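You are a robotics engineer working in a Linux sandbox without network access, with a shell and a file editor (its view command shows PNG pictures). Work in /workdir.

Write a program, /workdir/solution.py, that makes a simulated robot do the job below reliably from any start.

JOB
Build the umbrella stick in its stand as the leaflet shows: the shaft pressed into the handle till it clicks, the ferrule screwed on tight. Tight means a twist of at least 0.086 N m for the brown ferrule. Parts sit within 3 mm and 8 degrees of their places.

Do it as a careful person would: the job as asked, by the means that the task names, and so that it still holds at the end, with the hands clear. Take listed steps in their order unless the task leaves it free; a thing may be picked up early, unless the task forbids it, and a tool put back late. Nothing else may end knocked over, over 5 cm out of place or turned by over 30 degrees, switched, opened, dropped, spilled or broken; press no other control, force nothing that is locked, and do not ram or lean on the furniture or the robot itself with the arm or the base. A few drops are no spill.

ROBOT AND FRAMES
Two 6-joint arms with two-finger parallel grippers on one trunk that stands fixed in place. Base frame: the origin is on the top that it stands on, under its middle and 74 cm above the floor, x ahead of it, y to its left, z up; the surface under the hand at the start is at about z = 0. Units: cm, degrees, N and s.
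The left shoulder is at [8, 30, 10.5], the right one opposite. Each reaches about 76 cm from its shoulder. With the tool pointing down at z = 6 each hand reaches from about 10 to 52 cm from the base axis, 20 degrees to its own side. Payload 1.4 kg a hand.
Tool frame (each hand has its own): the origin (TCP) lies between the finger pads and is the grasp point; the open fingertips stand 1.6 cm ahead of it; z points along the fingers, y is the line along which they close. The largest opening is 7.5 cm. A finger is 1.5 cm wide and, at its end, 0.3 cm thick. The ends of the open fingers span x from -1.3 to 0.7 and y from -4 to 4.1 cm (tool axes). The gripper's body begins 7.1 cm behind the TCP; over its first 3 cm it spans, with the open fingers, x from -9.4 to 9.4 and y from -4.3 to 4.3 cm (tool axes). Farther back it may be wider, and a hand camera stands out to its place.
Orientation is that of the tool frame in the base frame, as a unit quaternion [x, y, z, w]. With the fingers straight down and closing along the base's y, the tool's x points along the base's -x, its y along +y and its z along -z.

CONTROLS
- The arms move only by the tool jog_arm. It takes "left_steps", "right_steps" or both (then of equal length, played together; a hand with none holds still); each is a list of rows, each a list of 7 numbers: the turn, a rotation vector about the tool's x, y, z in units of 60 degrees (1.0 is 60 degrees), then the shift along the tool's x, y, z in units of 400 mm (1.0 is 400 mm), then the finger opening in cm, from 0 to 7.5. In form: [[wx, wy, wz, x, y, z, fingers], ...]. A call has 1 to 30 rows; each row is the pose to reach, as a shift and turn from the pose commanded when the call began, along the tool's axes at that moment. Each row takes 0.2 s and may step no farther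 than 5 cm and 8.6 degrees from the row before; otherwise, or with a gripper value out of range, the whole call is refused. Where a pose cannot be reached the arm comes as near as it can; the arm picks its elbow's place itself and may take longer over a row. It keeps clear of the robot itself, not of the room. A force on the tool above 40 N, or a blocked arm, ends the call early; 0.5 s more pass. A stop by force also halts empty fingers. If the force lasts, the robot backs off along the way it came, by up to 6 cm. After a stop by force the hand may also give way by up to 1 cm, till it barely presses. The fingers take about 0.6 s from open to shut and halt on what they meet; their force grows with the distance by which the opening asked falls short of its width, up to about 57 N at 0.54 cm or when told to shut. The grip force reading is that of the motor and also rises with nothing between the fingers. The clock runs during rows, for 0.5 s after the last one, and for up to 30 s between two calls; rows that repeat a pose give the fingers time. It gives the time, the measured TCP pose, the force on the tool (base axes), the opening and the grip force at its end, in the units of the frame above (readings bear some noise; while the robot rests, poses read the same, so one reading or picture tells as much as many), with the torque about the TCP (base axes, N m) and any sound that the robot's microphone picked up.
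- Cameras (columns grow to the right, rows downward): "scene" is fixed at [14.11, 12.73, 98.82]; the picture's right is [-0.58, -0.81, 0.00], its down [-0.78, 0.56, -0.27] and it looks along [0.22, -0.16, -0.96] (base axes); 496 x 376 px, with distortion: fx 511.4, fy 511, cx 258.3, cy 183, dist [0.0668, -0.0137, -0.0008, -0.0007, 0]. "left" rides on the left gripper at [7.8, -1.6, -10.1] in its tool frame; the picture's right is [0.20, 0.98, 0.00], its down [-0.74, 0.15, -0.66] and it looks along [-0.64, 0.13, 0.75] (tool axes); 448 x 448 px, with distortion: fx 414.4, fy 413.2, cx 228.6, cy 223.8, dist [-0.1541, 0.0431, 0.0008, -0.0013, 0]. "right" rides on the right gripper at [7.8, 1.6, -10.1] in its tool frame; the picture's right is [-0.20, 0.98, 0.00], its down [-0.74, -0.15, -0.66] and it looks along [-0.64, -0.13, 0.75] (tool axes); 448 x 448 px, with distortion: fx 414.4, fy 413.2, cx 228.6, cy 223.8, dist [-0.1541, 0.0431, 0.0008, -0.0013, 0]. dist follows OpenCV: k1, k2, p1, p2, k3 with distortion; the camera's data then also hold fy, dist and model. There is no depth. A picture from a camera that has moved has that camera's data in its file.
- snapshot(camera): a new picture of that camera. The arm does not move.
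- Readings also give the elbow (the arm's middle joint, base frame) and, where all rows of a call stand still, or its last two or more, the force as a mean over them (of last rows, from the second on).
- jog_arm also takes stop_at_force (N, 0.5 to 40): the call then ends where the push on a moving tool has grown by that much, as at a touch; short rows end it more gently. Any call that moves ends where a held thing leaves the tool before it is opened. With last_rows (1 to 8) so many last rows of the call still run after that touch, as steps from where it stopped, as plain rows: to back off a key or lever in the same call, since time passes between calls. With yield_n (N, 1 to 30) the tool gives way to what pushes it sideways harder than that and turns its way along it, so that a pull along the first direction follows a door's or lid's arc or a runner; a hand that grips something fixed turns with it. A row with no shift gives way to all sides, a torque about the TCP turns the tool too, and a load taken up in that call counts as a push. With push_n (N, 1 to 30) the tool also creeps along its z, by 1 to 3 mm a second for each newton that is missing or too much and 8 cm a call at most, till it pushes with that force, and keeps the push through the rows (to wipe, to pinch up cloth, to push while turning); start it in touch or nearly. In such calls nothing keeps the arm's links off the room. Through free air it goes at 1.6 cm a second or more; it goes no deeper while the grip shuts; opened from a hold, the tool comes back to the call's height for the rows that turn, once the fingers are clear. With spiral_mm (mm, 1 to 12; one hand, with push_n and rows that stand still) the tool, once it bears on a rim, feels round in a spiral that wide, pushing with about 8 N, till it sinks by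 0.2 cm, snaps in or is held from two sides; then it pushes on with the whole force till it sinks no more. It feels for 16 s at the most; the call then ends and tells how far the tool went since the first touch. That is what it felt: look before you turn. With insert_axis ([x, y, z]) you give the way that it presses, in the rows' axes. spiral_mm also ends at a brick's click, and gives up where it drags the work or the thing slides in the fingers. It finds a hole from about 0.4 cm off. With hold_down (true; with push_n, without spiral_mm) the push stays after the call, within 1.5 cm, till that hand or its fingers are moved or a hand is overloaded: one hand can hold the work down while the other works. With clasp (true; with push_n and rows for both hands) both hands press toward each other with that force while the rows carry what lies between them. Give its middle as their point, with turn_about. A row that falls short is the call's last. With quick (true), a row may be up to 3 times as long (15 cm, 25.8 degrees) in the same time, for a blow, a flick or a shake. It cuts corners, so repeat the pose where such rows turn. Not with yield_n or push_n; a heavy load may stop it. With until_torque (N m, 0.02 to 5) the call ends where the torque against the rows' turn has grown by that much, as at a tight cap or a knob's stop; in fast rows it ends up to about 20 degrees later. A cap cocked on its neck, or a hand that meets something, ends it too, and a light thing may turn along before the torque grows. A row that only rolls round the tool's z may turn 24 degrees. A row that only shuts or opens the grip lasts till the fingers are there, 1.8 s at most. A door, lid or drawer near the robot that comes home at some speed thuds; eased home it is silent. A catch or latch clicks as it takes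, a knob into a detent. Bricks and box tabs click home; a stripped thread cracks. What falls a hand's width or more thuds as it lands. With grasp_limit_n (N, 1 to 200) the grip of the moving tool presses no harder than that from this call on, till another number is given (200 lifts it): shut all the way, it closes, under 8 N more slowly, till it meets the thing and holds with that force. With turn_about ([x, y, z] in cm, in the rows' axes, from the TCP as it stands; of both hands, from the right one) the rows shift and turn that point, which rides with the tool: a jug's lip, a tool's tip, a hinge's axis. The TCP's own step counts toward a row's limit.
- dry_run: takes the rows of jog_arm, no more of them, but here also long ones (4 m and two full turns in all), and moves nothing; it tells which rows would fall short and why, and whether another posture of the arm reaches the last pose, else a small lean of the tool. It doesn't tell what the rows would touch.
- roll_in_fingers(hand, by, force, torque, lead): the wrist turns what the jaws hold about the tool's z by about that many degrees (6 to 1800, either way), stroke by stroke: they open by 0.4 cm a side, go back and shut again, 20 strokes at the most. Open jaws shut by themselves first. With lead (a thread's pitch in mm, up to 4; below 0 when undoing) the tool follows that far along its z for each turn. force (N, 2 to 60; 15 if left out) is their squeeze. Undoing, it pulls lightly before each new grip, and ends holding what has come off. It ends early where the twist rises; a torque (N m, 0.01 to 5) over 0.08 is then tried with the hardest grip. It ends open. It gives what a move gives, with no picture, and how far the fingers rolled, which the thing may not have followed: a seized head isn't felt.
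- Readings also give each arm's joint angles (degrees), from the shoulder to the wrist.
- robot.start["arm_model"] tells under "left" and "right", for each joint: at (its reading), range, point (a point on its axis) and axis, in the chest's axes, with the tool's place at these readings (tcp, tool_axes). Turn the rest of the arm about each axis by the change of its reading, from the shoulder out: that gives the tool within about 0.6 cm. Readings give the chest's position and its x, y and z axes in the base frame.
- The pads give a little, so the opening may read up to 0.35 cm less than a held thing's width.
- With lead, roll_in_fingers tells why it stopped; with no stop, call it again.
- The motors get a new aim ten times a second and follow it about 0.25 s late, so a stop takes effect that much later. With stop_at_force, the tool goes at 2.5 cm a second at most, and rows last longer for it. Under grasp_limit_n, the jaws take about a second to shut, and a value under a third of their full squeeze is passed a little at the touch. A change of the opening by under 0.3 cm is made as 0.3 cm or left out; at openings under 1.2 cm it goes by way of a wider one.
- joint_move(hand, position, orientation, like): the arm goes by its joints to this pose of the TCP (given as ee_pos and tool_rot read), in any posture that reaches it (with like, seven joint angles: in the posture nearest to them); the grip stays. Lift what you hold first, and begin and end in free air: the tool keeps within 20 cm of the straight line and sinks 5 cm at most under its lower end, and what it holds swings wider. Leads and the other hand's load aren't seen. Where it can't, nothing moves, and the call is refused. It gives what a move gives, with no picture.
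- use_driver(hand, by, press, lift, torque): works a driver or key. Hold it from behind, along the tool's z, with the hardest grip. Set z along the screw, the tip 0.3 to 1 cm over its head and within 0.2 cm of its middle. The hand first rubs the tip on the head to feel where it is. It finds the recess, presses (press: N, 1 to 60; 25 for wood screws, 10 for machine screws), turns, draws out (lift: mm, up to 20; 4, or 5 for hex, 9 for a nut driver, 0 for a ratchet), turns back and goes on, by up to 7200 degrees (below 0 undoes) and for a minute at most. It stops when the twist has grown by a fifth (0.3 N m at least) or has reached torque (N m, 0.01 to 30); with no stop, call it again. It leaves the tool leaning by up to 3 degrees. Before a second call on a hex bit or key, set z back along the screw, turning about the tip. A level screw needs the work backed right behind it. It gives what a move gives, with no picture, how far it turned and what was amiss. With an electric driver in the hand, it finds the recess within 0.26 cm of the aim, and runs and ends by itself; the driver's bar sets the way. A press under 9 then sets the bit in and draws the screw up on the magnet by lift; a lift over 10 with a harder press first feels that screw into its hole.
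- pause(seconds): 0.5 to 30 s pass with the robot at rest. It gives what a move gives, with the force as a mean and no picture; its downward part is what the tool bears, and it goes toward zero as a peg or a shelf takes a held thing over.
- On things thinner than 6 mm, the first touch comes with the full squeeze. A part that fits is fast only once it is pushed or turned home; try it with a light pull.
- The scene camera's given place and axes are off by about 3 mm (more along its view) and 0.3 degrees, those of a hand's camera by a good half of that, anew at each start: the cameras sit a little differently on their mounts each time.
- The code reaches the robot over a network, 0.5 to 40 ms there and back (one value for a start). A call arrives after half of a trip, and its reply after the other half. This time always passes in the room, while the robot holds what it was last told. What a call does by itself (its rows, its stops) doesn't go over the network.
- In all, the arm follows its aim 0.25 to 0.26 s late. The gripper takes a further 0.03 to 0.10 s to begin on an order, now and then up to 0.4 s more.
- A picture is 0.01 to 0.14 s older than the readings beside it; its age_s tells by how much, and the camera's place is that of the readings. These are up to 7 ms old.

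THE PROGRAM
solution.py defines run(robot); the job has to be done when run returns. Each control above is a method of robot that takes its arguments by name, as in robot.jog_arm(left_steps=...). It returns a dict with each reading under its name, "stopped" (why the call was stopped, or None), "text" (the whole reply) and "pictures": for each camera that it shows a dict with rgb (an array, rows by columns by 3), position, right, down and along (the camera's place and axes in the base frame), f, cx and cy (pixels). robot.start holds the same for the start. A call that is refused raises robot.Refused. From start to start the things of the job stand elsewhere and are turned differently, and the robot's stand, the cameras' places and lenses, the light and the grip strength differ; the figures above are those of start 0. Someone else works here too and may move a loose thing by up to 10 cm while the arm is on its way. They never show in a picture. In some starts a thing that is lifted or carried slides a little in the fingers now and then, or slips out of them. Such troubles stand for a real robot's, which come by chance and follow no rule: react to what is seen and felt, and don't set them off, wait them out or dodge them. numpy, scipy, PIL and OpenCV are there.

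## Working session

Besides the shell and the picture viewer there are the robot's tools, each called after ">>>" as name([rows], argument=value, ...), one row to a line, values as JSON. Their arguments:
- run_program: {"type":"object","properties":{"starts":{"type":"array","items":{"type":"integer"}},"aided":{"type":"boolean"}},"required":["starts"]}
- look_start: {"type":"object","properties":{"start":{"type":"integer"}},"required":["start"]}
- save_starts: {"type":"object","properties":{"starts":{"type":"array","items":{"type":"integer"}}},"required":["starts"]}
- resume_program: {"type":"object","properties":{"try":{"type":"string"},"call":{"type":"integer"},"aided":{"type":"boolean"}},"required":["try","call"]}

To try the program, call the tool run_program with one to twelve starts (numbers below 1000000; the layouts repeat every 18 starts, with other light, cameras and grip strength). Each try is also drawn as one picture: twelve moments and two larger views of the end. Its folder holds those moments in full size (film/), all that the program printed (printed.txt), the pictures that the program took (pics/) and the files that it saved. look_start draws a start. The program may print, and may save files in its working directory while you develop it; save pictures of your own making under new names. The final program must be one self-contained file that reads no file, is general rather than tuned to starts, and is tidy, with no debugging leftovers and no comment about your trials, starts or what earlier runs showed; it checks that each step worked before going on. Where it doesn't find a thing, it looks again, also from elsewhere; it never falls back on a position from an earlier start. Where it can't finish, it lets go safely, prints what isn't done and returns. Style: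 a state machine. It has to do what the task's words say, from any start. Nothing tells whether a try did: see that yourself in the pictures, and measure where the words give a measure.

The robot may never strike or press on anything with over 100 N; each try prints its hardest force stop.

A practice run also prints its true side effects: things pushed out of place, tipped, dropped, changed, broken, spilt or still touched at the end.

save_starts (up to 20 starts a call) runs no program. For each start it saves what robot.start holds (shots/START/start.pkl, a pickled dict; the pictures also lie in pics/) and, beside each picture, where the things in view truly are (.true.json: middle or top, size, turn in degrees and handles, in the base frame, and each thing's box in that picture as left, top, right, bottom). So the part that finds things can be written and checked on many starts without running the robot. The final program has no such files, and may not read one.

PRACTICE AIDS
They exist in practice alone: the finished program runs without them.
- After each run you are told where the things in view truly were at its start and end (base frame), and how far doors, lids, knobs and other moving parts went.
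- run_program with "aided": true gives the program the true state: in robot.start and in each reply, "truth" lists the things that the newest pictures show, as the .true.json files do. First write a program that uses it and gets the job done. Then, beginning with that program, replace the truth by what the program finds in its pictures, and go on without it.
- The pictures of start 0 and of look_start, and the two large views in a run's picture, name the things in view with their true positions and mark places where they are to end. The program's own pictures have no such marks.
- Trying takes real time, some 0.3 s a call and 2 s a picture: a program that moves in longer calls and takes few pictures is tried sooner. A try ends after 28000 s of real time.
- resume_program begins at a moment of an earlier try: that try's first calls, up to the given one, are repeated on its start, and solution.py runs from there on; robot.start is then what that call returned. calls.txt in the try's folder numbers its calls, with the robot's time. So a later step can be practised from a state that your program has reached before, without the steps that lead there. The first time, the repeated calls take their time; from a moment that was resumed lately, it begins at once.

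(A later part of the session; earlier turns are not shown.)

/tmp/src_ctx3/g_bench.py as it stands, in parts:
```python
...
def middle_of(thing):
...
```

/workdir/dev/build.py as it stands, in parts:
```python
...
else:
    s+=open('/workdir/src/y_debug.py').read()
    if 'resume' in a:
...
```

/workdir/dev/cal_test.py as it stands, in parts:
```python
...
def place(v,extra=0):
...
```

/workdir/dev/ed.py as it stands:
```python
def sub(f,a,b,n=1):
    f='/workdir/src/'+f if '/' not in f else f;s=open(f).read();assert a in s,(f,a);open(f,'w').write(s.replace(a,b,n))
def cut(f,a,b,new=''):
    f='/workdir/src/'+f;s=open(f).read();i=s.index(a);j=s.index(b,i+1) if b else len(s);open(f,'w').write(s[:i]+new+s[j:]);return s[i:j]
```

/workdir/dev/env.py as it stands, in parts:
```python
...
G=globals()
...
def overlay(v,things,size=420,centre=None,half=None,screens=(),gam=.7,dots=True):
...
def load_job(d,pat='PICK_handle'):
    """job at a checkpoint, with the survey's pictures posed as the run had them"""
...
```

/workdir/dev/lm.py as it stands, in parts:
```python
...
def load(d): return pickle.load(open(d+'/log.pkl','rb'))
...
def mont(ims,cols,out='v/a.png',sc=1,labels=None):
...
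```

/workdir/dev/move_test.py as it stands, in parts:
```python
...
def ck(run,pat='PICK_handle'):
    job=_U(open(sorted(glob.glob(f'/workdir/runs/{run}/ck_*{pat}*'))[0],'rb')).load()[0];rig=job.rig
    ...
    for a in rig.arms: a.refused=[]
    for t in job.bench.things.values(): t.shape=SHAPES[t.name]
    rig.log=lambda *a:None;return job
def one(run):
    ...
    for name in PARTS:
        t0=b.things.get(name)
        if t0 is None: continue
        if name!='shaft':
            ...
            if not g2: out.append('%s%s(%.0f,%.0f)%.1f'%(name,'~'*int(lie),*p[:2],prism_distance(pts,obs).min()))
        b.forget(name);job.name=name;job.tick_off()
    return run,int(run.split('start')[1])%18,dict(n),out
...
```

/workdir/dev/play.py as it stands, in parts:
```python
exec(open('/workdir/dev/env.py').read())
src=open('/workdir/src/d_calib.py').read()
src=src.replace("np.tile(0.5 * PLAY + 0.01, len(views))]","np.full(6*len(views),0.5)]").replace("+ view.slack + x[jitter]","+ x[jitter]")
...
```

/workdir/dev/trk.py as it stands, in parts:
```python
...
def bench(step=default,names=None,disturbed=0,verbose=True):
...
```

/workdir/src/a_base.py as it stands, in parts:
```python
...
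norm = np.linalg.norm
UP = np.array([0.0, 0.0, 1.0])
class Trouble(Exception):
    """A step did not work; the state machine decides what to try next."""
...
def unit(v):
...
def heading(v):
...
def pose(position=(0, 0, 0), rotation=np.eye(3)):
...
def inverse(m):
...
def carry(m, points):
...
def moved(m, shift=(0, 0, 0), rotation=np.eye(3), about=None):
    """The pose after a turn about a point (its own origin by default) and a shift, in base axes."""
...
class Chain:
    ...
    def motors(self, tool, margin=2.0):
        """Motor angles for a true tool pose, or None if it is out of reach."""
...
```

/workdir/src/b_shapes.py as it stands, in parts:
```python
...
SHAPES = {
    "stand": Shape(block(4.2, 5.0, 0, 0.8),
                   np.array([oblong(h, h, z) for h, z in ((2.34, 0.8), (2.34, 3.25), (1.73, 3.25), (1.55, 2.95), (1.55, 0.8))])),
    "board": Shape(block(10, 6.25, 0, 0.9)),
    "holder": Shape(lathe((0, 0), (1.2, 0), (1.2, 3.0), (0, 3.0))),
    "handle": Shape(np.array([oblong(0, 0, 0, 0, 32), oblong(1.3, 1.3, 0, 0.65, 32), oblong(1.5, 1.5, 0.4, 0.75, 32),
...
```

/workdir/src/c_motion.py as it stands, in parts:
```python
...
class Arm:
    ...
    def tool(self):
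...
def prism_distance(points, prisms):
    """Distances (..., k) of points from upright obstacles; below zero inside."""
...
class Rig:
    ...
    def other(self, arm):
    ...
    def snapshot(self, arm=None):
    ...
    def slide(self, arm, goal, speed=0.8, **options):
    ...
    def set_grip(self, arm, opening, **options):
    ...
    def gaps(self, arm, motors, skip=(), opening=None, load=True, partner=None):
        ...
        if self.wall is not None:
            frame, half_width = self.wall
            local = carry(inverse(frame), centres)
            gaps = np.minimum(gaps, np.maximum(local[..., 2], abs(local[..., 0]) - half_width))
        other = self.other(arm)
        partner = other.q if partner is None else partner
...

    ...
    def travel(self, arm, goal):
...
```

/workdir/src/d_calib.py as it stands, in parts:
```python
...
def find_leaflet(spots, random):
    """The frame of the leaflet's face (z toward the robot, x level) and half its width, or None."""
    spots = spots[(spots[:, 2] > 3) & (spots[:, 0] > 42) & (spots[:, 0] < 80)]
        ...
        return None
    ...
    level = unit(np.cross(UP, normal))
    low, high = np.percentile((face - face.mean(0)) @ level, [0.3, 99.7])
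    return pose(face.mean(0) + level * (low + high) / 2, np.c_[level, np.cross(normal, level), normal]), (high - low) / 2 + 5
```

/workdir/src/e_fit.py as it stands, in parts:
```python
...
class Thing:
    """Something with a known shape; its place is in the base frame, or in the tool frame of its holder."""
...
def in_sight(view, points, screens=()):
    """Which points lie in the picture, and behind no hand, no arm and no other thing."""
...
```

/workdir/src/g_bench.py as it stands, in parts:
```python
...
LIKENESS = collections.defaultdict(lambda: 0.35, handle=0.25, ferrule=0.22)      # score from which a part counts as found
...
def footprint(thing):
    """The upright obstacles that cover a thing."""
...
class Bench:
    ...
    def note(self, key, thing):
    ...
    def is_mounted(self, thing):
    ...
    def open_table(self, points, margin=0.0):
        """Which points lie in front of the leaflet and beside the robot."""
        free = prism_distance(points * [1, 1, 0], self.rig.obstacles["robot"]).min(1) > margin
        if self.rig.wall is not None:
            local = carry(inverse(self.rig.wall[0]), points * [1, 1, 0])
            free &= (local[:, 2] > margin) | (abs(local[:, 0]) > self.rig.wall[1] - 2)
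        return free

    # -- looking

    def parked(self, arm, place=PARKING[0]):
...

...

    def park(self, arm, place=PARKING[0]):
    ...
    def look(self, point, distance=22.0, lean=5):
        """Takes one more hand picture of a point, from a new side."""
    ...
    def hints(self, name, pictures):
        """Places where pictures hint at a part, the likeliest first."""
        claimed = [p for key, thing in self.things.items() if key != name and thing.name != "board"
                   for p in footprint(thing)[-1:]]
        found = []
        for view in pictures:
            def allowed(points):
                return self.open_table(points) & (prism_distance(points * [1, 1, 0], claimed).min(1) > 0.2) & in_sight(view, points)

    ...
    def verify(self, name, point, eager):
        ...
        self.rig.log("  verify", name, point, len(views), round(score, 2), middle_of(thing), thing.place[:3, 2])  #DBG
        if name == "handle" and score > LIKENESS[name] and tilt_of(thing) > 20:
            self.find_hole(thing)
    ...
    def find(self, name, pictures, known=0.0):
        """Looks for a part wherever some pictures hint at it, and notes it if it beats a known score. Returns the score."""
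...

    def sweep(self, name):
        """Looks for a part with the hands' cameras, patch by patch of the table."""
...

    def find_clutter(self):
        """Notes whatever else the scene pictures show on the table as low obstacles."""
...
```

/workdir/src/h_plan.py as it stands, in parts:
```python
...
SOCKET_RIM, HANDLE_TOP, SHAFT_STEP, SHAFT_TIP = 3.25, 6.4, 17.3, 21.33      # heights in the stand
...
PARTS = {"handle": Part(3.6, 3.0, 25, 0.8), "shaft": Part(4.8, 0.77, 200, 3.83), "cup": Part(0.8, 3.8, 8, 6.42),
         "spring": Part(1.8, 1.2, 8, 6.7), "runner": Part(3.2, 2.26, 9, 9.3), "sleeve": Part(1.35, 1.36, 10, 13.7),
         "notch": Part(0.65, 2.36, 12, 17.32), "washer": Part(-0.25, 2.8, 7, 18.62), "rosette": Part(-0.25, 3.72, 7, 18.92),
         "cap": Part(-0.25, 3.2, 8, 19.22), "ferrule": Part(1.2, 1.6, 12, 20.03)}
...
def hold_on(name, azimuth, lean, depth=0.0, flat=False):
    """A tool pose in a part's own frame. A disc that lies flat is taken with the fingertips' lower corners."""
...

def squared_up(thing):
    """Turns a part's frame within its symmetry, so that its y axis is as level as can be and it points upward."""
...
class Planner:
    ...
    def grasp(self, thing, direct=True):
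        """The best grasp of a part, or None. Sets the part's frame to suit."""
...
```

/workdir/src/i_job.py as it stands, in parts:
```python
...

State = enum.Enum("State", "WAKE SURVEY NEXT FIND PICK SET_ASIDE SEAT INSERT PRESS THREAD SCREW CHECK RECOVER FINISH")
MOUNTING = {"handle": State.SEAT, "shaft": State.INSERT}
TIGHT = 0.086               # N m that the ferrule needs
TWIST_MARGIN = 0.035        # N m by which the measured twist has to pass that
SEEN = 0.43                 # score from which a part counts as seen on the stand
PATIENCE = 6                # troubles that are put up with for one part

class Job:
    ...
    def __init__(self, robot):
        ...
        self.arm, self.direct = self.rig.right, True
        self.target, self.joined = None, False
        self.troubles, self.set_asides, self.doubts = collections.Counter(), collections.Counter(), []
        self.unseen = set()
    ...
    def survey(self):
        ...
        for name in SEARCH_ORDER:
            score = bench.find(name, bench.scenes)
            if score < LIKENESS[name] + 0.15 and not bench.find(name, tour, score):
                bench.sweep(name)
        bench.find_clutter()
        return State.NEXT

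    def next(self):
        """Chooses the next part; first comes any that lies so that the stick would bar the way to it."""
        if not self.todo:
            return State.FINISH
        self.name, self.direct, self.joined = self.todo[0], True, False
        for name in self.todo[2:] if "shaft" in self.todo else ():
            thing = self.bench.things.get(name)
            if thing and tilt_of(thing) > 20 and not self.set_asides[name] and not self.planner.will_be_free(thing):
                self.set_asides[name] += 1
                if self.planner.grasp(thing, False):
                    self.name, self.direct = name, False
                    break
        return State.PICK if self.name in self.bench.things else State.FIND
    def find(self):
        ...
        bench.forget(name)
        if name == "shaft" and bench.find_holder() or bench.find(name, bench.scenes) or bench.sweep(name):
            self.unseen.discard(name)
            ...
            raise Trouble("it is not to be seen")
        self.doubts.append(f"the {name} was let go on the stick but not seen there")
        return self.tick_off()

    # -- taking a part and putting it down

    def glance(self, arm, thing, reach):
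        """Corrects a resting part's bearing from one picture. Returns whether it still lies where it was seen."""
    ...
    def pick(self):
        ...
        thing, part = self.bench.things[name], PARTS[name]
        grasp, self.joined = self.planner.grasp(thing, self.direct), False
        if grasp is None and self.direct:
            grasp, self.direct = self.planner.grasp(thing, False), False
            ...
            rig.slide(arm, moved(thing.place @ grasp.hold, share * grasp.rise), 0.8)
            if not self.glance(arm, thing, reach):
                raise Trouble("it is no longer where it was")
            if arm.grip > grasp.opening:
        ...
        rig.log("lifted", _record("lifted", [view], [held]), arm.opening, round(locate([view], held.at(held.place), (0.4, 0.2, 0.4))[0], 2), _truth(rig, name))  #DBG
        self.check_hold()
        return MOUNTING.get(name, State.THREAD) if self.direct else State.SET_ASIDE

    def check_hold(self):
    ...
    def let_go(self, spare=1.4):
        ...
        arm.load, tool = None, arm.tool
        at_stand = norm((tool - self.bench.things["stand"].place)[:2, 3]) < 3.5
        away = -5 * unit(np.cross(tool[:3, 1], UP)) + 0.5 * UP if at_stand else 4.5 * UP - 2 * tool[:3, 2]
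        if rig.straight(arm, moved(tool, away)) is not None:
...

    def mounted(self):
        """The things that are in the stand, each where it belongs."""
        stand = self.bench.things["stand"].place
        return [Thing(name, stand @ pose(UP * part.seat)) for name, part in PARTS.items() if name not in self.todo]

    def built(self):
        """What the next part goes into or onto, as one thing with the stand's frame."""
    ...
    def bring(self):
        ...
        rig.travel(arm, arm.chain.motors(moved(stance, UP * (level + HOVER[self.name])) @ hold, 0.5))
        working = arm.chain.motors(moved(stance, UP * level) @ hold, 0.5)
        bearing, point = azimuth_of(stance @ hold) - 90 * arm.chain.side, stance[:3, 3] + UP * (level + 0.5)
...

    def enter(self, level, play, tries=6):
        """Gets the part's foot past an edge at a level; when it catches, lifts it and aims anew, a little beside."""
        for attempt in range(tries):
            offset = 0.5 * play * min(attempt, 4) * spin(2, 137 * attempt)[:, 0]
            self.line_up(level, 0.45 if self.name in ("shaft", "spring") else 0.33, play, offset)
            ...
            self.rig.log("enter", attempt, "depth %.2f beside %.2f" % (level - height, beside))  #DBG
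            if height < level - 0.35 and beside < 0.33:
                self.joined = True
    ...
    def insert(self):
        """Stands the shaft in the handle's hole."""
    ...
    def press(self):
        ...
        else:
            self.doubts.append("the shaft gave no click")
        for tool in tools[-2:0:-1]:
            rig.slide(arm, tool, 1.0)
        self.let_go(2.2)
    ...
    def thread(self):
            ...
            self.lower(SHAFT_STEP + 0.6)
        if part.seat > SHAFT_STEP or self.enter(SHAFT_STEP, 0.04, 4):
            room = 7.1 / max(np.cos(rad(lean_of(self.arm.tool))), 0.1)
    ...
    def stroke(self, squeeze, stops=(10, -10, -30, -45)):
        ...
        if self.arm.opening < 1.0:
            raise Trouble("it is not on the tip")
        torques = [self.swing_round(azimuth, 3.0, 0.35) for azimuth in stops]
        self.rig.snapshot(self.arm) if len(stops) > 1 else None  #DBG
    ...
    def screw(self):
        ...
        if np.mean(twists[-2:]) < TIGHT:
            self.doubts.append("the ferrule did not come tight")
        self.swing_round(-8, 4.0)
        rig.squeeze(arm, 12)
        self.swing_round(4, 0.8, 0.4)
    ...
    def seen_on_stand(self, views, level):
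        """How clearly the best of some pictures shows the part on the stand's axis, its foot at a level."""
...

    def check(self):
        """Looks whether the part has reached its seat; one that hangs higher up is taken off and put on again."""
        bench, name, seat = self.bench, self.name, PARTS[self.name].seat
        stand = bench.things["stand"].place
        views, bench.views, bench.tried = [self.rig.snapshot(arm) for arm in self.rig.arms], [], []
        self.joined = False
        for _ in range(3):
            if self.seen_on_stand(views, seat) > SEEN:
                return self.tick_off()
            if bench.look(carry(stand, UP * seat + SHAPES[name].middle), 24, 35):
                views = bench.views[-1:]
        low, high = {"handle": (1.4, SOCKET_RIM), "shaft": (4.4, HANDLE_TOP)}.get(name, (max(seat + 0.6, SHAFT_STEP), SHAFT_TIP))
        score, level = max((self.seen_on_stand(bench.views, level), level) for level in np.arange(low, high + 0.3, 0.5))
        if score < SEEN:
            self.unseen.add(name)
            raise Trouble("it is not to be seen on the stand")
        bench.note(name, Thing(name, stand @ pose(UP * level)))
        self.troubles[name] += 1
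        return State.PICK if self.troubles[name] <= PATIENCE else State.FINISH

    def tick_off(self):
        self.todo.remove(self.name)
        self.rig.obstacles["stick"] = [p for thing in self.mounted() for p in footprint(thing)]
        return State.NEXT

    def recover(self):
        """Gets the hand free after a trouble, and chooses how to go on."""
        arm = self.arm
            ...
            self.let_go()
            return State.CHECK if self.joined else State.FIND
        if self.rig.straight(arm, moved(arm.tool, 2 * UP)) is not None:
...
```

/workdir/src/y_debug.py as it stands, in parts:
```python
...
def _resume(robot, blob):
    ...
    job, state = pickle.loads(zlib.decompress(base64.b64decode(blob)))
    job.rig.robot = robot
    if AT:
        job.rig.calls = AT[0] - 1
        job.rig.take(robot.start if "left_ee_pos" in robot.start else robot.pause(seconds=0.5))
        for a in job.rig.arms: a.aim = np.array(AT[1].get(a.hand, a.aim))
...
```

```bash
cd /workdir; python - <<'EOF' | head -30
import json,glob,collections
seen={}
for f in sorted(glob.glob('/workdir/shots/*/pics/000_scene.true.json')):
    for t in json.load(open(f))['things']:
        if 'leaflet' in t['name'] or t['name'] in('button board','shell board') or 'tray' in t['name']:
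            k=(t['name'],tuple(round(x) for x in t['centre']))
            if k not in seen: seen[k]=1;print({a:b for a,b in t.items() if a!='box'})
EOF
python - <<'EOF' | head -20
import sys;sys.path.insert(0,'/workdir/dev')
from move_test import *
for r in ('026_start305','026_start306','026_start83'):
    j=ck(r);f,h=j.rig.wall;print(f[:3,3],f[:3,0],f[:3,2],h,j.bench.things['stand'].place[:3,3])
a=j.rig.right;print(a.chain.tool(np.array([-1.12,59.31,26.33,84.78,96.5,44.45])))
EOF
cat > dev/survey_stats.py <<'EOF'
import glob,re,sys,collections,numpy as np
S=collections.defaultdict(list)
for f in sorted(sum((glob.glob(f'/workdir/runs/{p}*/log.txt') for p in sys.argv[1:]),[])):
    best=collections.defaultdict(float)
    for l in open(f):
        if '== NEXT' in l: break
        m=re.search(r'verify (\w+) \[.*?\] \d (\S+)',l)
        if m: best[m[1]]=max(best[m[1]],float(m[2]))
    for k,v in best.items(): S[k].append(v)
for k in S: print(k,np.sort(S[k])[:8],np.median(S[k]))
EOF
python dev/survey_stats.py 018 022 026
```

```text
{'name': 'shell board', 'centre': [35.0, -31.0, 0.5], 'size': [17.0, 22.0, 0.9], 'yaw': -90.0, 'tilt': 0, 'foot_top_z': [0.0, 0.9]}
{'name': 'shell board', 'centre': [30.0, -36.0, 0.5], 'size': [17.0, 22.0, 0.9], 'yaw': -90.0, 'tilt': 0, 'foot_top_z': [0.0, 0.9]}
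{'name': 'shell board', 'centre': [30.0, -31.0, 0.5], 'size': [17.0, 22.0, 0.9], 'yaw': -90.0, 'tilt': 0, 'foot_top_z': [0.0, 0.9]}
{'name': 'shell board', 'centre': [35.0, -36.0, 0.5], 'size': [17.0, 22.0, 0.9], 'yaw': -90.0, 'tilt': 0, 'foot_top_z': [0.0, 0.9]}
[57.17  4.34 16.25] [-0.01 -1.    0.  ] [-0.87  0.01  0.5 ] 24.07549658607773 [30.33  4.13  0.  ]
[61.66 -3.21 14.26] [ 0.02 -1.    0.  ] [-0.87 -0.02  0.5 ] 33.432385087485756 [34.89  5.2  -0.  ]
[56.58 -2.47 13.75] [-0.02 -1.    0.  ] [-0.87  0.02  0.5 ] 23.83960540293003 [30.75 -0.9  -0.  ]
[[ -0.63   0.76   0.17  55.94]
 [  0.74   0.65  -0.14 -30.58]
 [ -0.22   0.04  -0.98   7.39]
 [  0.     0.     0.     1.  ]]
handle [0.4  0.44 0.49 0.53 0.53 0.53 0.54 0.55] 0.59
rosette [0.55 0.83 0.83 0.84 0.84 0.85 0.85 0.85] 0.875
washer [0.77 0.78 0.79 0.8  0.81 0.81 0.82 0.82] 0.845
cup [0.61 0.7  0.71 0.73 0.73 0.74 0.74 0.77] 0.89
ferrule [0.49 0.5  0.52 0.53 0.56 0.58 0.58 0.6 ] 0.635
cap [0.51 0.54 0.58 0.58 0.59 0.59 0.59 0.61] 0.67
runner [0.47 0.54 0.58 0.59 0.6  0.6  0.62 0.62] 0.68
notch [0.54 0.61 0.61 0.62 0.62 0.63 0.64 0.64] 0.69
sleeve [0.44 0.5  0.55 0.62 0.63 0.66 0.67 0.69] 0.805
spring [0.55 0.56 0.65 0.65 0.69 0.69 0.73 0.76] 0.78
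```

```bash
cd /workdir; cat > /tmp/t4.py <<'EOF'
import sys;sys.path.insert(0,'/workdir/dev')
from env import *
job,s,V,X=load_job('026_start305','RECOVER_spring')
W=[v for v in V if v.tag=='CHECK spring'];print([v.index for v in W])
job.rig.log=lambda *a:None;G['_record']=lambda *a:0;G['_truth']=lambda *a:''
import env;env._record=G['_record'];env._truth=G['_truth']
for lv in (6.7,15,16,16.8,17.3,17.8,18.3,19.3,20.3): print(lv,[round(float(job.seen_on_stand([v],lv)),2) for v in W])
st=job.built();t=Thing('spring',st.place@pose(UP*17.3))
mont([overlay(v,[t],300,half=70,dots=False) for v in W],5)
EOF
OMP_NUM_THREADS=1 python /tmp/t4.py | head -20
```

```text
[129, 130, 131, 132, 133]
6.7 [0.0, 0.12, 0.16, 0.12, 0.21]
15 [0.36, 0.3, 0.23, 0.14, 0.26]
16 [0.42, 0.28, 0.25, 0.18, 0.27]
16.8 [0.45, 0.27, 0.25, 0.22, 0.32]
17.3 [0.51, 0.39, 0.24, 0.28, 0.39]
17.8 [0.43, 0.36, 0.21, 0.23, 0.39]
18.3 [0.37, 0.23, 0.22, 0.22, 0.35]
19.3 [0.38, 0.14, 0.18, 0.15, 0.25]
20.3 [0.25, 0.11, 0.19, 0.15, 0.3]
```

View /workdir/v/a.png

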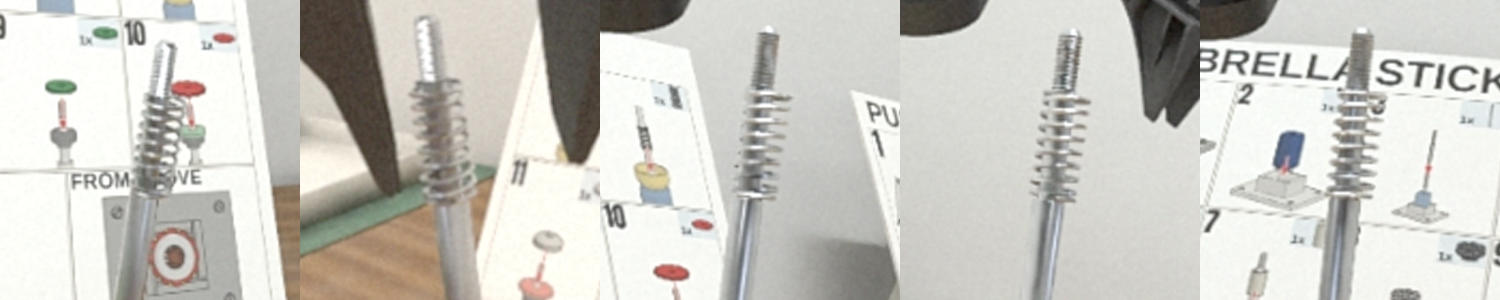

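```bash
cd /workdir; cat > /tmp/e1.py <<'EOF'
import sys;sys.path.insert(0,'/workdir/dev')
from ed import *
# wall
sub('d_calib.py','''    """The frame of the leaflet's face (z toward the robot, x level) and half its width, or None."""''','''    """The frame of the leaflet's face (z toward the robot, x to the right from just beyond its left edge), or None."""''')
cut('d_calib.py','    low, high = np.percentile',None,'''    left = np.percentile((face - face.mean(0)) @ level, 0.3) - 5
    return pose(face.mean(0) + level * left, np.c_[level, np.cross(normal, level), normal])
''')
sub('c_motion.py','''            frame, half_width = self.wall
            local = carry(inverse(frame), centres)
            gaps = np.minimum(gaps, np.maximum(local[..., 2], abs(local[..., 0]) - half_width))
''','''            local = carry(inverse(self.wall), centres)
            gaps = np.minimum(gaps, np.maximum(local[..., 2], -local[..., 0]))
''')
sub('g_bench.py','''            local = carry(inverse(self.rig.wall[0]), points * [1, 1, 0])
            free &= (local[:, 2] > margin) | (abs(local[:, 0]) > self.rig.wall[1] - 2)
''','''            local = carry(inverse(self.rig.wall), points * [1, 1, 0])
            free &= (local[:, 2] > margin) | (local[:, 0] < 2)
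''')
sub('g_bench.py','in front of the leaflet and','in front of the leaflets and')
# search
cut('g_bench.py','    def sweep(self, name):','    def find_clutter','''    def search(self, name, tour=()):
        """Looks for a part from above, in earlier hand pictures, then patch by patch, till it is plainly found."""
        score, plain = self.find(name, self.scenes), LIKENESS[name] + 0.1
        if score < plain and tour:
            score = self.find(name, tour, score)
        for x, y in PATCHES:
            if score < plain and self.look(np.array([x, y, 1.0]), 30):
                score = self.find(name, self.views[-1:], score)
        return score > 0

''')
sub('g_bench.py','''MAST = ''','''PATCHES = [(x, y) for y, way in ((0, 1), (16, -1), (30, 1), (-16, -1), (-30, 1)) for x in (14, 30, 44)[::way]]
MAST = ''')
sub('i_job.py','''            score = bench.find(name, bench.scenes)
            if score < LIKENESS[name] + 0.15 and not bench.find(name, tour, score):
                bench.sweep(name)
''','''            bench.search(name, tour)
''')
sub('i_job.py','bench.find(name, bench.scenes) or bench.sweep(name):','bench.search(name):')
sub('g_bench.py','''        claimed = [p for key, thing in self.things.items() if key != name and thing.name != "board"
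                   for p in footprint(thing)[-1:]]
        found = []
''','''        found = []
''')
sub('g_bench.py','''self.open_table(points) & (prism_distance(points * [1, 1, 0], claimed).min(1) > 0.2) & in_sight(view, points)''','''self.open_table(points) & self.unclaimed(name, points) & in_sight(view, points)''')
sub('g_bench.py','''    # -- looking
''','''    def unclaimed(self, name, points):
        """Which points lie beside the other known things, plates apart."""
        claimed = [footprint(thing)[-1] for key, thing in self.things.items() if key != name and thing.name != "board"]
        return prism_distance(points * [1, 1, 0], claimed).min(1) > 0.2

    # -- looking
''')
sub('g_bench.py','''        if name == "handle" and score >''','''        if not self.unclaimed(name, middle_of(thing)[None])[0]:
            score *= 0.6
        if name == "handle" and score >''')
# job
sub('i_job.py','''SEEN = 0.43                 # score from which a part counts as seen on the stand
PATIENCE = 6 ''','''PATIENCE = 7 ''')
sub('i_job.py','''TIGHT = 0.086 ''','''SEEN = collections.defaultdict(lambda: 0.43, ferrule=0.35)       # score from which a part counts as seen on the stand
TIGHT = 0.086 ''')
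sub('i_job.py','''        self.target, self.joined = None, False
''','''        self.target, self.at_stand, self.joined = None, False, False
''')
sub('i_job.py','''        self.name, self.direct, self.joined = self.todo[0], True, False
''','''        self.name, self.direct, self.at_stand, self.joined = self.todo[0], True, False, False
''')
sub('i_job.py','''        grasp, self.joined = self.planner.grasp(thing, self.direct), False
''','''        grasp, self.at_stand = self.planner.grasp(thing, self.direct), self.bench.is_mounted(thing)
''')
sub('i_job.py','''            if not self.glance(arm, thing, reach):
''','''            if not self.glance(arm, thing, reach) and not self.at_stand:
''')
sub('i_job.py','''        self.check_hold()
        rig.slide(arm, moved(goal, 0.8 * UP), 0.6)
''','''        self.at_stand = False
        self.check_hold()
        rig.slide(arm, moved(goal, 0.8 * UP), 0.6)
''')
sub('i_job.py','''        working = arm.chain.motors(''','''        self.check_hold()
        self.at_stand = True
        working = arm.chain.motors(''')
sub('i_job.py','''        at_stand = norm((tool - self.bench.things["stand"].place)[:2, 3]) < 3.5
        away = -5 * unit(np.cross(tool[:3, 1], UP)) + 0.5 * UP if at_stand else''','''        away = -5 * unit(np.cross(tool[:3, 1], UP)) + 0.5 * UP if self.at_stand else''')
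sub('i_job.py','def enter(self, level, play, tries=6):','def enter(self, level, play):')
sub('i_job.py','for attempt in range(tries):\n            offset','for attempt in range(6):\n            offset')
sub('i_job.py','if height < level - 0.35 and beside < 0.33:','if height < level - 0.35 and (beside < 0.33 or self.joined):')
sub('i_job.py','self.enter(SHAFT_STEP, 0.04, 4)','self.enter(SHAFT_STEP, 0.04)')
cut('i_job.py','    def check(self):','    def tick_off','''    def check(self):
        """Looks whether the part has reached its seat; one that hangs higher up is taken off and put on again."""
        bench, name, seat = self.bench, self.name, PARTS[self.name].seat
        stand, threaded, self.joined = bench.things["stand"].place, self.joined and name not in MOUNTING, False
        views, bench.views, bench.tried = [self.rig.snapshot(arm) for arm in self.rig.arms], [], []
        seated = self.seen_on_stand(views, seat)
        for _ in range(3):
            if seated < SEEN[name] and bench.look(carry(stand, UP * seat + SHAPES[name].middle), 24, 35):
                seated = max(seated, self.seen_on_stand(bench.views[-1:], seat))
        if seated >= SEEN[name]:
            return self.tick_off()
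        low, high = {"handle": (1.4, SOCKET_RIM), "shaft": (4.4, HANDLE_TOP)}.get(name, (max(seat + 0.6, SHAFT_STEP), SHAFT_TIP))
        score, level = max((self.seen_on_stand(views + bench.views, level), level) for level in np.arange(low, high + 0.3, 0.5))
        if score > (max(seated + 0.08, 0.3) if threaded else SEEN[name]):
            bench.note(name, Thing(name, stand @ pose(UP * level)))
            self.troubles[name] += 1
            return State.PICK if self.troubles[name] <= PATIENCE else State.FINISH
        if threaded:
            return self.take_on_trust()
        self.unseen.add(name)
        raise Trouble("it is not to be seen on the stand")

    def take_on_trust(self):
        self.doubts.append(f"the {self.name} was let go on the stick but not seen there")
        return self.tick_off()

''')
sub('i_job.py','''        self.doubts.append(f"the {name} was let go on the stick but not seen there")
        return self.tick_off()

    # -- taking''','''        return self.take_on_trust()

    # -- taking''')
sub('i_job.py','return State.CHECK if self.joined else State.FIND','return State.CHECK if self.at_stand and self.name not in self.unseen else State.FIND')
EOF
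python /tmp/e1.py; grep -n "wall" src/*.py dev/move_test.py | head -20;  grep -n "at_stand\|joined" src/i_job.py
```

```text
src/c_motion.py:122:        self.wall, self.scene_error, self.tints = None, np.eye(4), {}
src/c_motion.py:292:        if self.wall is not None:
src/c_motion.py:293:            local = carry(inverse(self.wall), centres)
src/f_find.py:280:    """How much fine pattern a picture shows on the wall of a tube."""
src/f_find.py:283:    wall = np.vstack([circle(shape.radius, z) for z in np.linspace(0.2, 0.7, 8) * shape.height])
src/f_find.py:284:    wall = wall[unit(wall[:, :2]) @ unit(eye[:2]) > 0.6]
src/f_find.py:287:    return np.median(abs(sample(detail, view.project(carry(place, wall)))))
src/g_bench.py:83:        if self.rig.wall is not None:
src/g_bench.py:84:            local = carry(inverse(self.rig.wall), points * [1, 1, 0])
src/g_bench.py:257:        rig.wall = find_leaflet(carry(change, spots), rig.random)
22:        self.target, self.at_stand, self.joined = None, False, False
75:        self.name, self.direct, self.at_stand, self.joined = self.todo[0], True, False, False
129:        grasp, self.at_stand = self.planner.grasp(thing, self.direct), self.bench.is_mounted(thing)
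141:            if not self.glance(arm, thing, reach) and not self.at_stand:
175:        away = -5 * unit(np.cross(tool[:3, 1], UP)) + 0.5 * UP if self.at_stand else 4.5 * UP - 2 * tool[:3, 2]
188:        self.at_stand = False
252:        self.at_stand = True
317:            if height < level - 0.35 and (beside < 0.33 or self.joined):
318:                self.joined = True
334:                self.joined = self.height() < MOUTHS[self.name] - 0.6
336:                if not self.joined:
482:        stand, threaded, self.joined = bench.things["stand"].place, self.joined and name not in MOUNTING, False
520:        if arm.load is None or self.joined:
522:            return State.CHECK if self.at_stand and self.name not in self.unseen else State.FIND
530:        steps = [self.let_go if self.joined else self.put_down] * (self.arm.load is not None)
```

```bash
cd /workdir; cat > /tmp/e1.py <<'EOF'
import sys;sys.path.insert(0,'/workdir/dev')
from ed import *
sub('i_job.py','SCREW CHECK RECOVER FINISH")','SCREW CHECK REGRIP RECOVER FINISH")')
sub('i_job.py','''MOUNTING = {"handle": State.SEAT, "shaft": State.INSERT}
''','''MOUNTING = {"handle": State.SEAT, "shaft": State.INSERT}
FASTENING = {"shaft": State.PRESS, "ferrule": State.SCREW}
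''')
sub('i_job.py','''        self.target, self.at_stand, self.joined = None, False, False
''','''        self.target = None
        self.at_stand = self.joined = self.fastened = False
''')
sub('i_job.py','''        self.name, self.direct, self.at_stand, self.joined = self.todo[0], True, False, False
''','''        self.name, self.direct = self.todo[0], True
        self.at_stand = self.joined = self.fastened = False
''')
sub('i_job.py','''            self.doubts.append("the shaft gave no click")
''','''            self.doubts.append("the shaft gave no click")
        self.fastened = True
''')
sub('i_job.py','''            self.doubts.append("the ferrule did not come tight")
''','''            self.doubts.append("the ferrule did not come tight")
        self.fastened = True
''')
sub('i_job.py','''            raise Trouble("it is not on the tip")
''','''            self.joined = False
            raise Trouble("it is not on the tip")
''')
sub('i_job.py','''        if seated >= SEEN[name]:
            return self.tick_off()
''','''        if seated >= SEEN[name]:
            return State.REGRIP if name in FASTENING and not self.fastened else self.tick_off()
        if self.fastened:
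            return self.take_on_trust()
''')
sub('i_job.py','''        if threaded:
            return self.take_on_trust()
''','''        if threaded and name not in FASTENING:
            return self.take_on_trust()
''')
sub('i_job.py','''        views, bench.views, bench.tried = [self.rig.snapshot(arm) for arm in self.rig.arms], [], []
''','''        views, bench.views, bench.tried = [self.rig.snapshot(arm) for arm in self.rig.arms], [], []
        self.rig.obstacles["stick"] = [p for thing in self.mounted(name) for p in footprint(thing)]
''')
sub('i_job.py','''        self.rig.obstacles["stick"] = [p for thing in self.mounted() for p in footprint(thing)]
        return State.NEXT
''','''        return State.NEXT

    def regrip(self):
        """Brings the open fingers back round a part that stands in its place but is not yet fast."""
        rig, arm = self.rig, self.arm
        foot = carry(self.target.place, UP * (PARTS[self.name].seat + 0.4))
        tool = pose(foot) @ hold_on(self.name, heading(foot - arm.chain.base), 55 if self.name == "shaft" else 40)
        self.bench.park(rig.other(arm))
        rig.set_grip(arm, 3.8)
        rig.travel(arm, arm.chain.motors(moved(tool, backward(tool)), 0.5))
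        rig.slide(arm, tool)
        self.joined = True
        return FASTENING[self.name]
''')
sub('i_job.py','''    def mounted(self):
        """The things that are in the stand, each where it belongs."""''','''    def mounted(self, *more):
        """The things that are in the stand, and some more, each where it belongs."""''')
sub('i_job.py','for name, part in PARTS.items() if name not in self.todo]','for name, part in PARTS.items() if name not in self.todo or name in more]')
sub('i_job.py','away = -5 * unit(np.cross(tool[:3, 1], UP)) + 0.5 * UP if self.at_stand','away = backward(tool) if self.at_stand')
sub('h_plan.py','''def squared_up(''','''def backward(tool):
    """The shift that draws open fingers away from round the stick."""
    return -5 * unit(np.cross(tool[:3, 1], UP)) + 0.5 * UP


def squared_up(''')
sub('/workdir/dev/move_test.py','job.name=name;job.tick_off()','job.name=name;job.tick_off();rig.obstacles["stick"] = [p for thing in job.mounted() for p in footprint(thing)]')
sub('/workdir/dev/move_test.py','    rig.log=lambda *a:None;return job','''    if isinstance(rig.wall,tuple): rig.wall=rig.wall[0]@pose([-rig.wall[1],0,0])
    rig.log=lambda *a:None;return job''')
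sub('y_debug.py','''    job.rig.robot = robot
''','''    job.rig.robot = robot
    if isinstance(job.rig.wall, tuple): job.rig.wall = job.rig.wall[0] @ pose([-job.rig.wall[1], 0, 0])
    for k in ("at_stand", "fastened"): job.__dict__.setdefault(k, False)
''')
EOF
python /tmp/e1.py; sed -n '/def check(self)/,/def finish/p' src/i_job.py; for r in 026_start300 026_start304 026_start221; do grep -n "TROUBLE\|fixture\|SET_ASIDE\|out of reach" runs/$r/log.txt | cut -c1-160 | head -14; done; grep -c "out of reach" runs/026*/log.txt
```

```text
    def check(self):
        """Looks whether the part has reached its seat; one that hangs higher up is taken off and put on again."""
        bench, name, seat = self.bench, self.name, PARTS[self.name].seat
        stand, threaded, self.joined = bench.things["stand"].place, self.joined and name not in MOUNTING, False
        views, bench.views, bench.tried = [self.rig.snapshot(arm) for arm in self.rig.arms], [], []
        self.rig.obstacles["stick"] = [p for thing in self.mounted(name) for p in footprint(thing)]
        seated = self.seen_on_stand(views, seat)
        for _ in range(3):
            if seated < SEEN[name] and bench.look(carry(stand, UP * seat + SHAPES[name].middle), 24, 35):
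                seated = max(seated, self.seen_on_stand(bench.views[-1:], seat))
        if seated >= SEEN[name]:
            return State.REGRIP if name in FASTENING and not self.fastened else self.tick_off()
        if self.fastened:
            return self.take_on_trust()
        low, high = {"handle": (1.4, SOCKET_RIM), "shaft": (4.4, HANDLE_TOP)}.get(name, (max(seat + 0.6, SHAFT_STEP), SHAFT_TIP))
        score, level = max((self.seen_on_stand(views + bench.views, level), level) for level in np.arange(low, high + 0.3, 0.5))
        if score > (max(seated + 0.08, 0.3) if threaded else SEEN[name]):
            bench.note(name, Thing(name, stand @ pose(UP * level)))
            self.troubles[name] += 1
            return State.PICK if self.troubles[name] <= PATIENCE else State.FINISH
        if threaded and name not in FASTENING:
            return self.take_on_trust()
        self.unseen.add(name)
        raise Trouble("it is not to be seen on the stand")

    def take_on_trust(self):
        self.doubts.append(f"the {self.name} was let go on the stick but not seen there")
        return self.tick_off()

    def tick_off(self):
        self.todo.remove(self.name)
        return State.NEXT

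    def regrip(self):
        """Brings the open fingers back round a part that stands in its place but is not yet fast."""
        rig, arm = self.rig, self.arm
        foot = carry(self.target.place, UP * (PARTS[self.name].seat + 0.4))
        tool = pose(foot) @ hold_on(self.name, heading(foot - arm.chain.base), 55 if self.name == "shaft" else 40)
        self.bench.park(rig.other(arm))
        rig.set_grip(arm, 3.8)
        rig.travel(arm, arm.chain.motors(moved(tool, backward(tool)), 0.5))
        rig.slide(arm, tool)
        self.joined = True
        return FASTENING[self.name]

    def recover(self):
        """Gets the hand free after a trouble, and chooses how to go on."""
        arm = self.arm
        if self.name is None:
            for arm in self.rig.arms:
                self.bench.park(arm)
            return State.WAKE
        if arm.load is not None:
            self.check_hold()
        self.bench.park(self.rig.other(arm))
        if arm.load is None or self.joined:
            self.let_go()
            return State.CHECK if self.at_stand and self.name not in self.unseen else State.FIND
        if self.rig.straight(arm, moved(arm.tool, 2 * UP)) is not None:
            self.rig.slide(arm, moved(arm.tool, 2 * UP), 0.5)
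        again = self.direct and (self.troubles[self.name] % 2 or self.name in ("shaft", *DISCS))
        return MOUNTING.get(self.name, State.THREAD) if again else State.SET_ASIDE

    def finish(self):
2:[11 28s] fixture stand 0.96 [34.25  5.    0.  ] 0 3
3:[11 28s] fixture board 1 0.94 [ 38.75 -11.5    0.  ] 0 3
4:[11 28s] fixture board 2 0.8 [39.6  21.12  0.  ] 6 3
274:[552 819s] TROUBLE it is no longer where it was 
277:[563 846s] fixture board 1 0.67 [ 39.5  -12.25   0.  ] 0 3
278:[563 846s] fixture board 2 0.72 [40.7  20.34  0.  ] 3 3
2:[11 28s] fixture stand 0.86 [31.   -0.75  0.  ] 0 3
3:[11 28s] fixture board 1 0.92 [ 30.25 -14.26   0.  ] 3 3
4:[11 28s] fixture board 2 0.89 [25.12 11.63  0.  ] 9 3
2:[11 28s] fixture stand 0.91 [35.5   4.75  0.  ] 0 3
3:[61 115s] fixture stand 0.96 [33.95  3.8   0.  ] 177 10
4:[61 115s] fixture board 1 0.94 [ 35.75 -10.5    0.  ] 0 3
5:[61 115s] fixture board 1 0.91 [29.64 18.14  0.  ] 174 10
6:[61 115s] fixture board 2 0.76 [30.99 18.97  0.  ] 177 3
7:[61 115s] fixture board 2 0.91 [29.64 18.14  0.  ] 174 10
runs/026_start221/log.txt:0
runs/026_start300/log.txt:0
runs/026_start301/log.txt:0
runs/026_start302/log.txt:0
runs/026_start303/log.txt:0
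runs/026_start304/log.txt:0
runs/026_start305/log.txt:0
runs/026_start306/log.txt:0
runs/026_start307/log.txt:0
runs/026_start83/log.txt:0
runs/026_start95/log.txt:0
```

```bash
cd /workdir; python dev/build.py && rm -rf /tmp/src_bak_027 && cp -r src /tmp/src_bak_027; df -h /workdir | tail -1; du -sh runs | tail -1
```

```text
/dev/vda        252G  9.6G   72G  12% /
7.3G	runs
```

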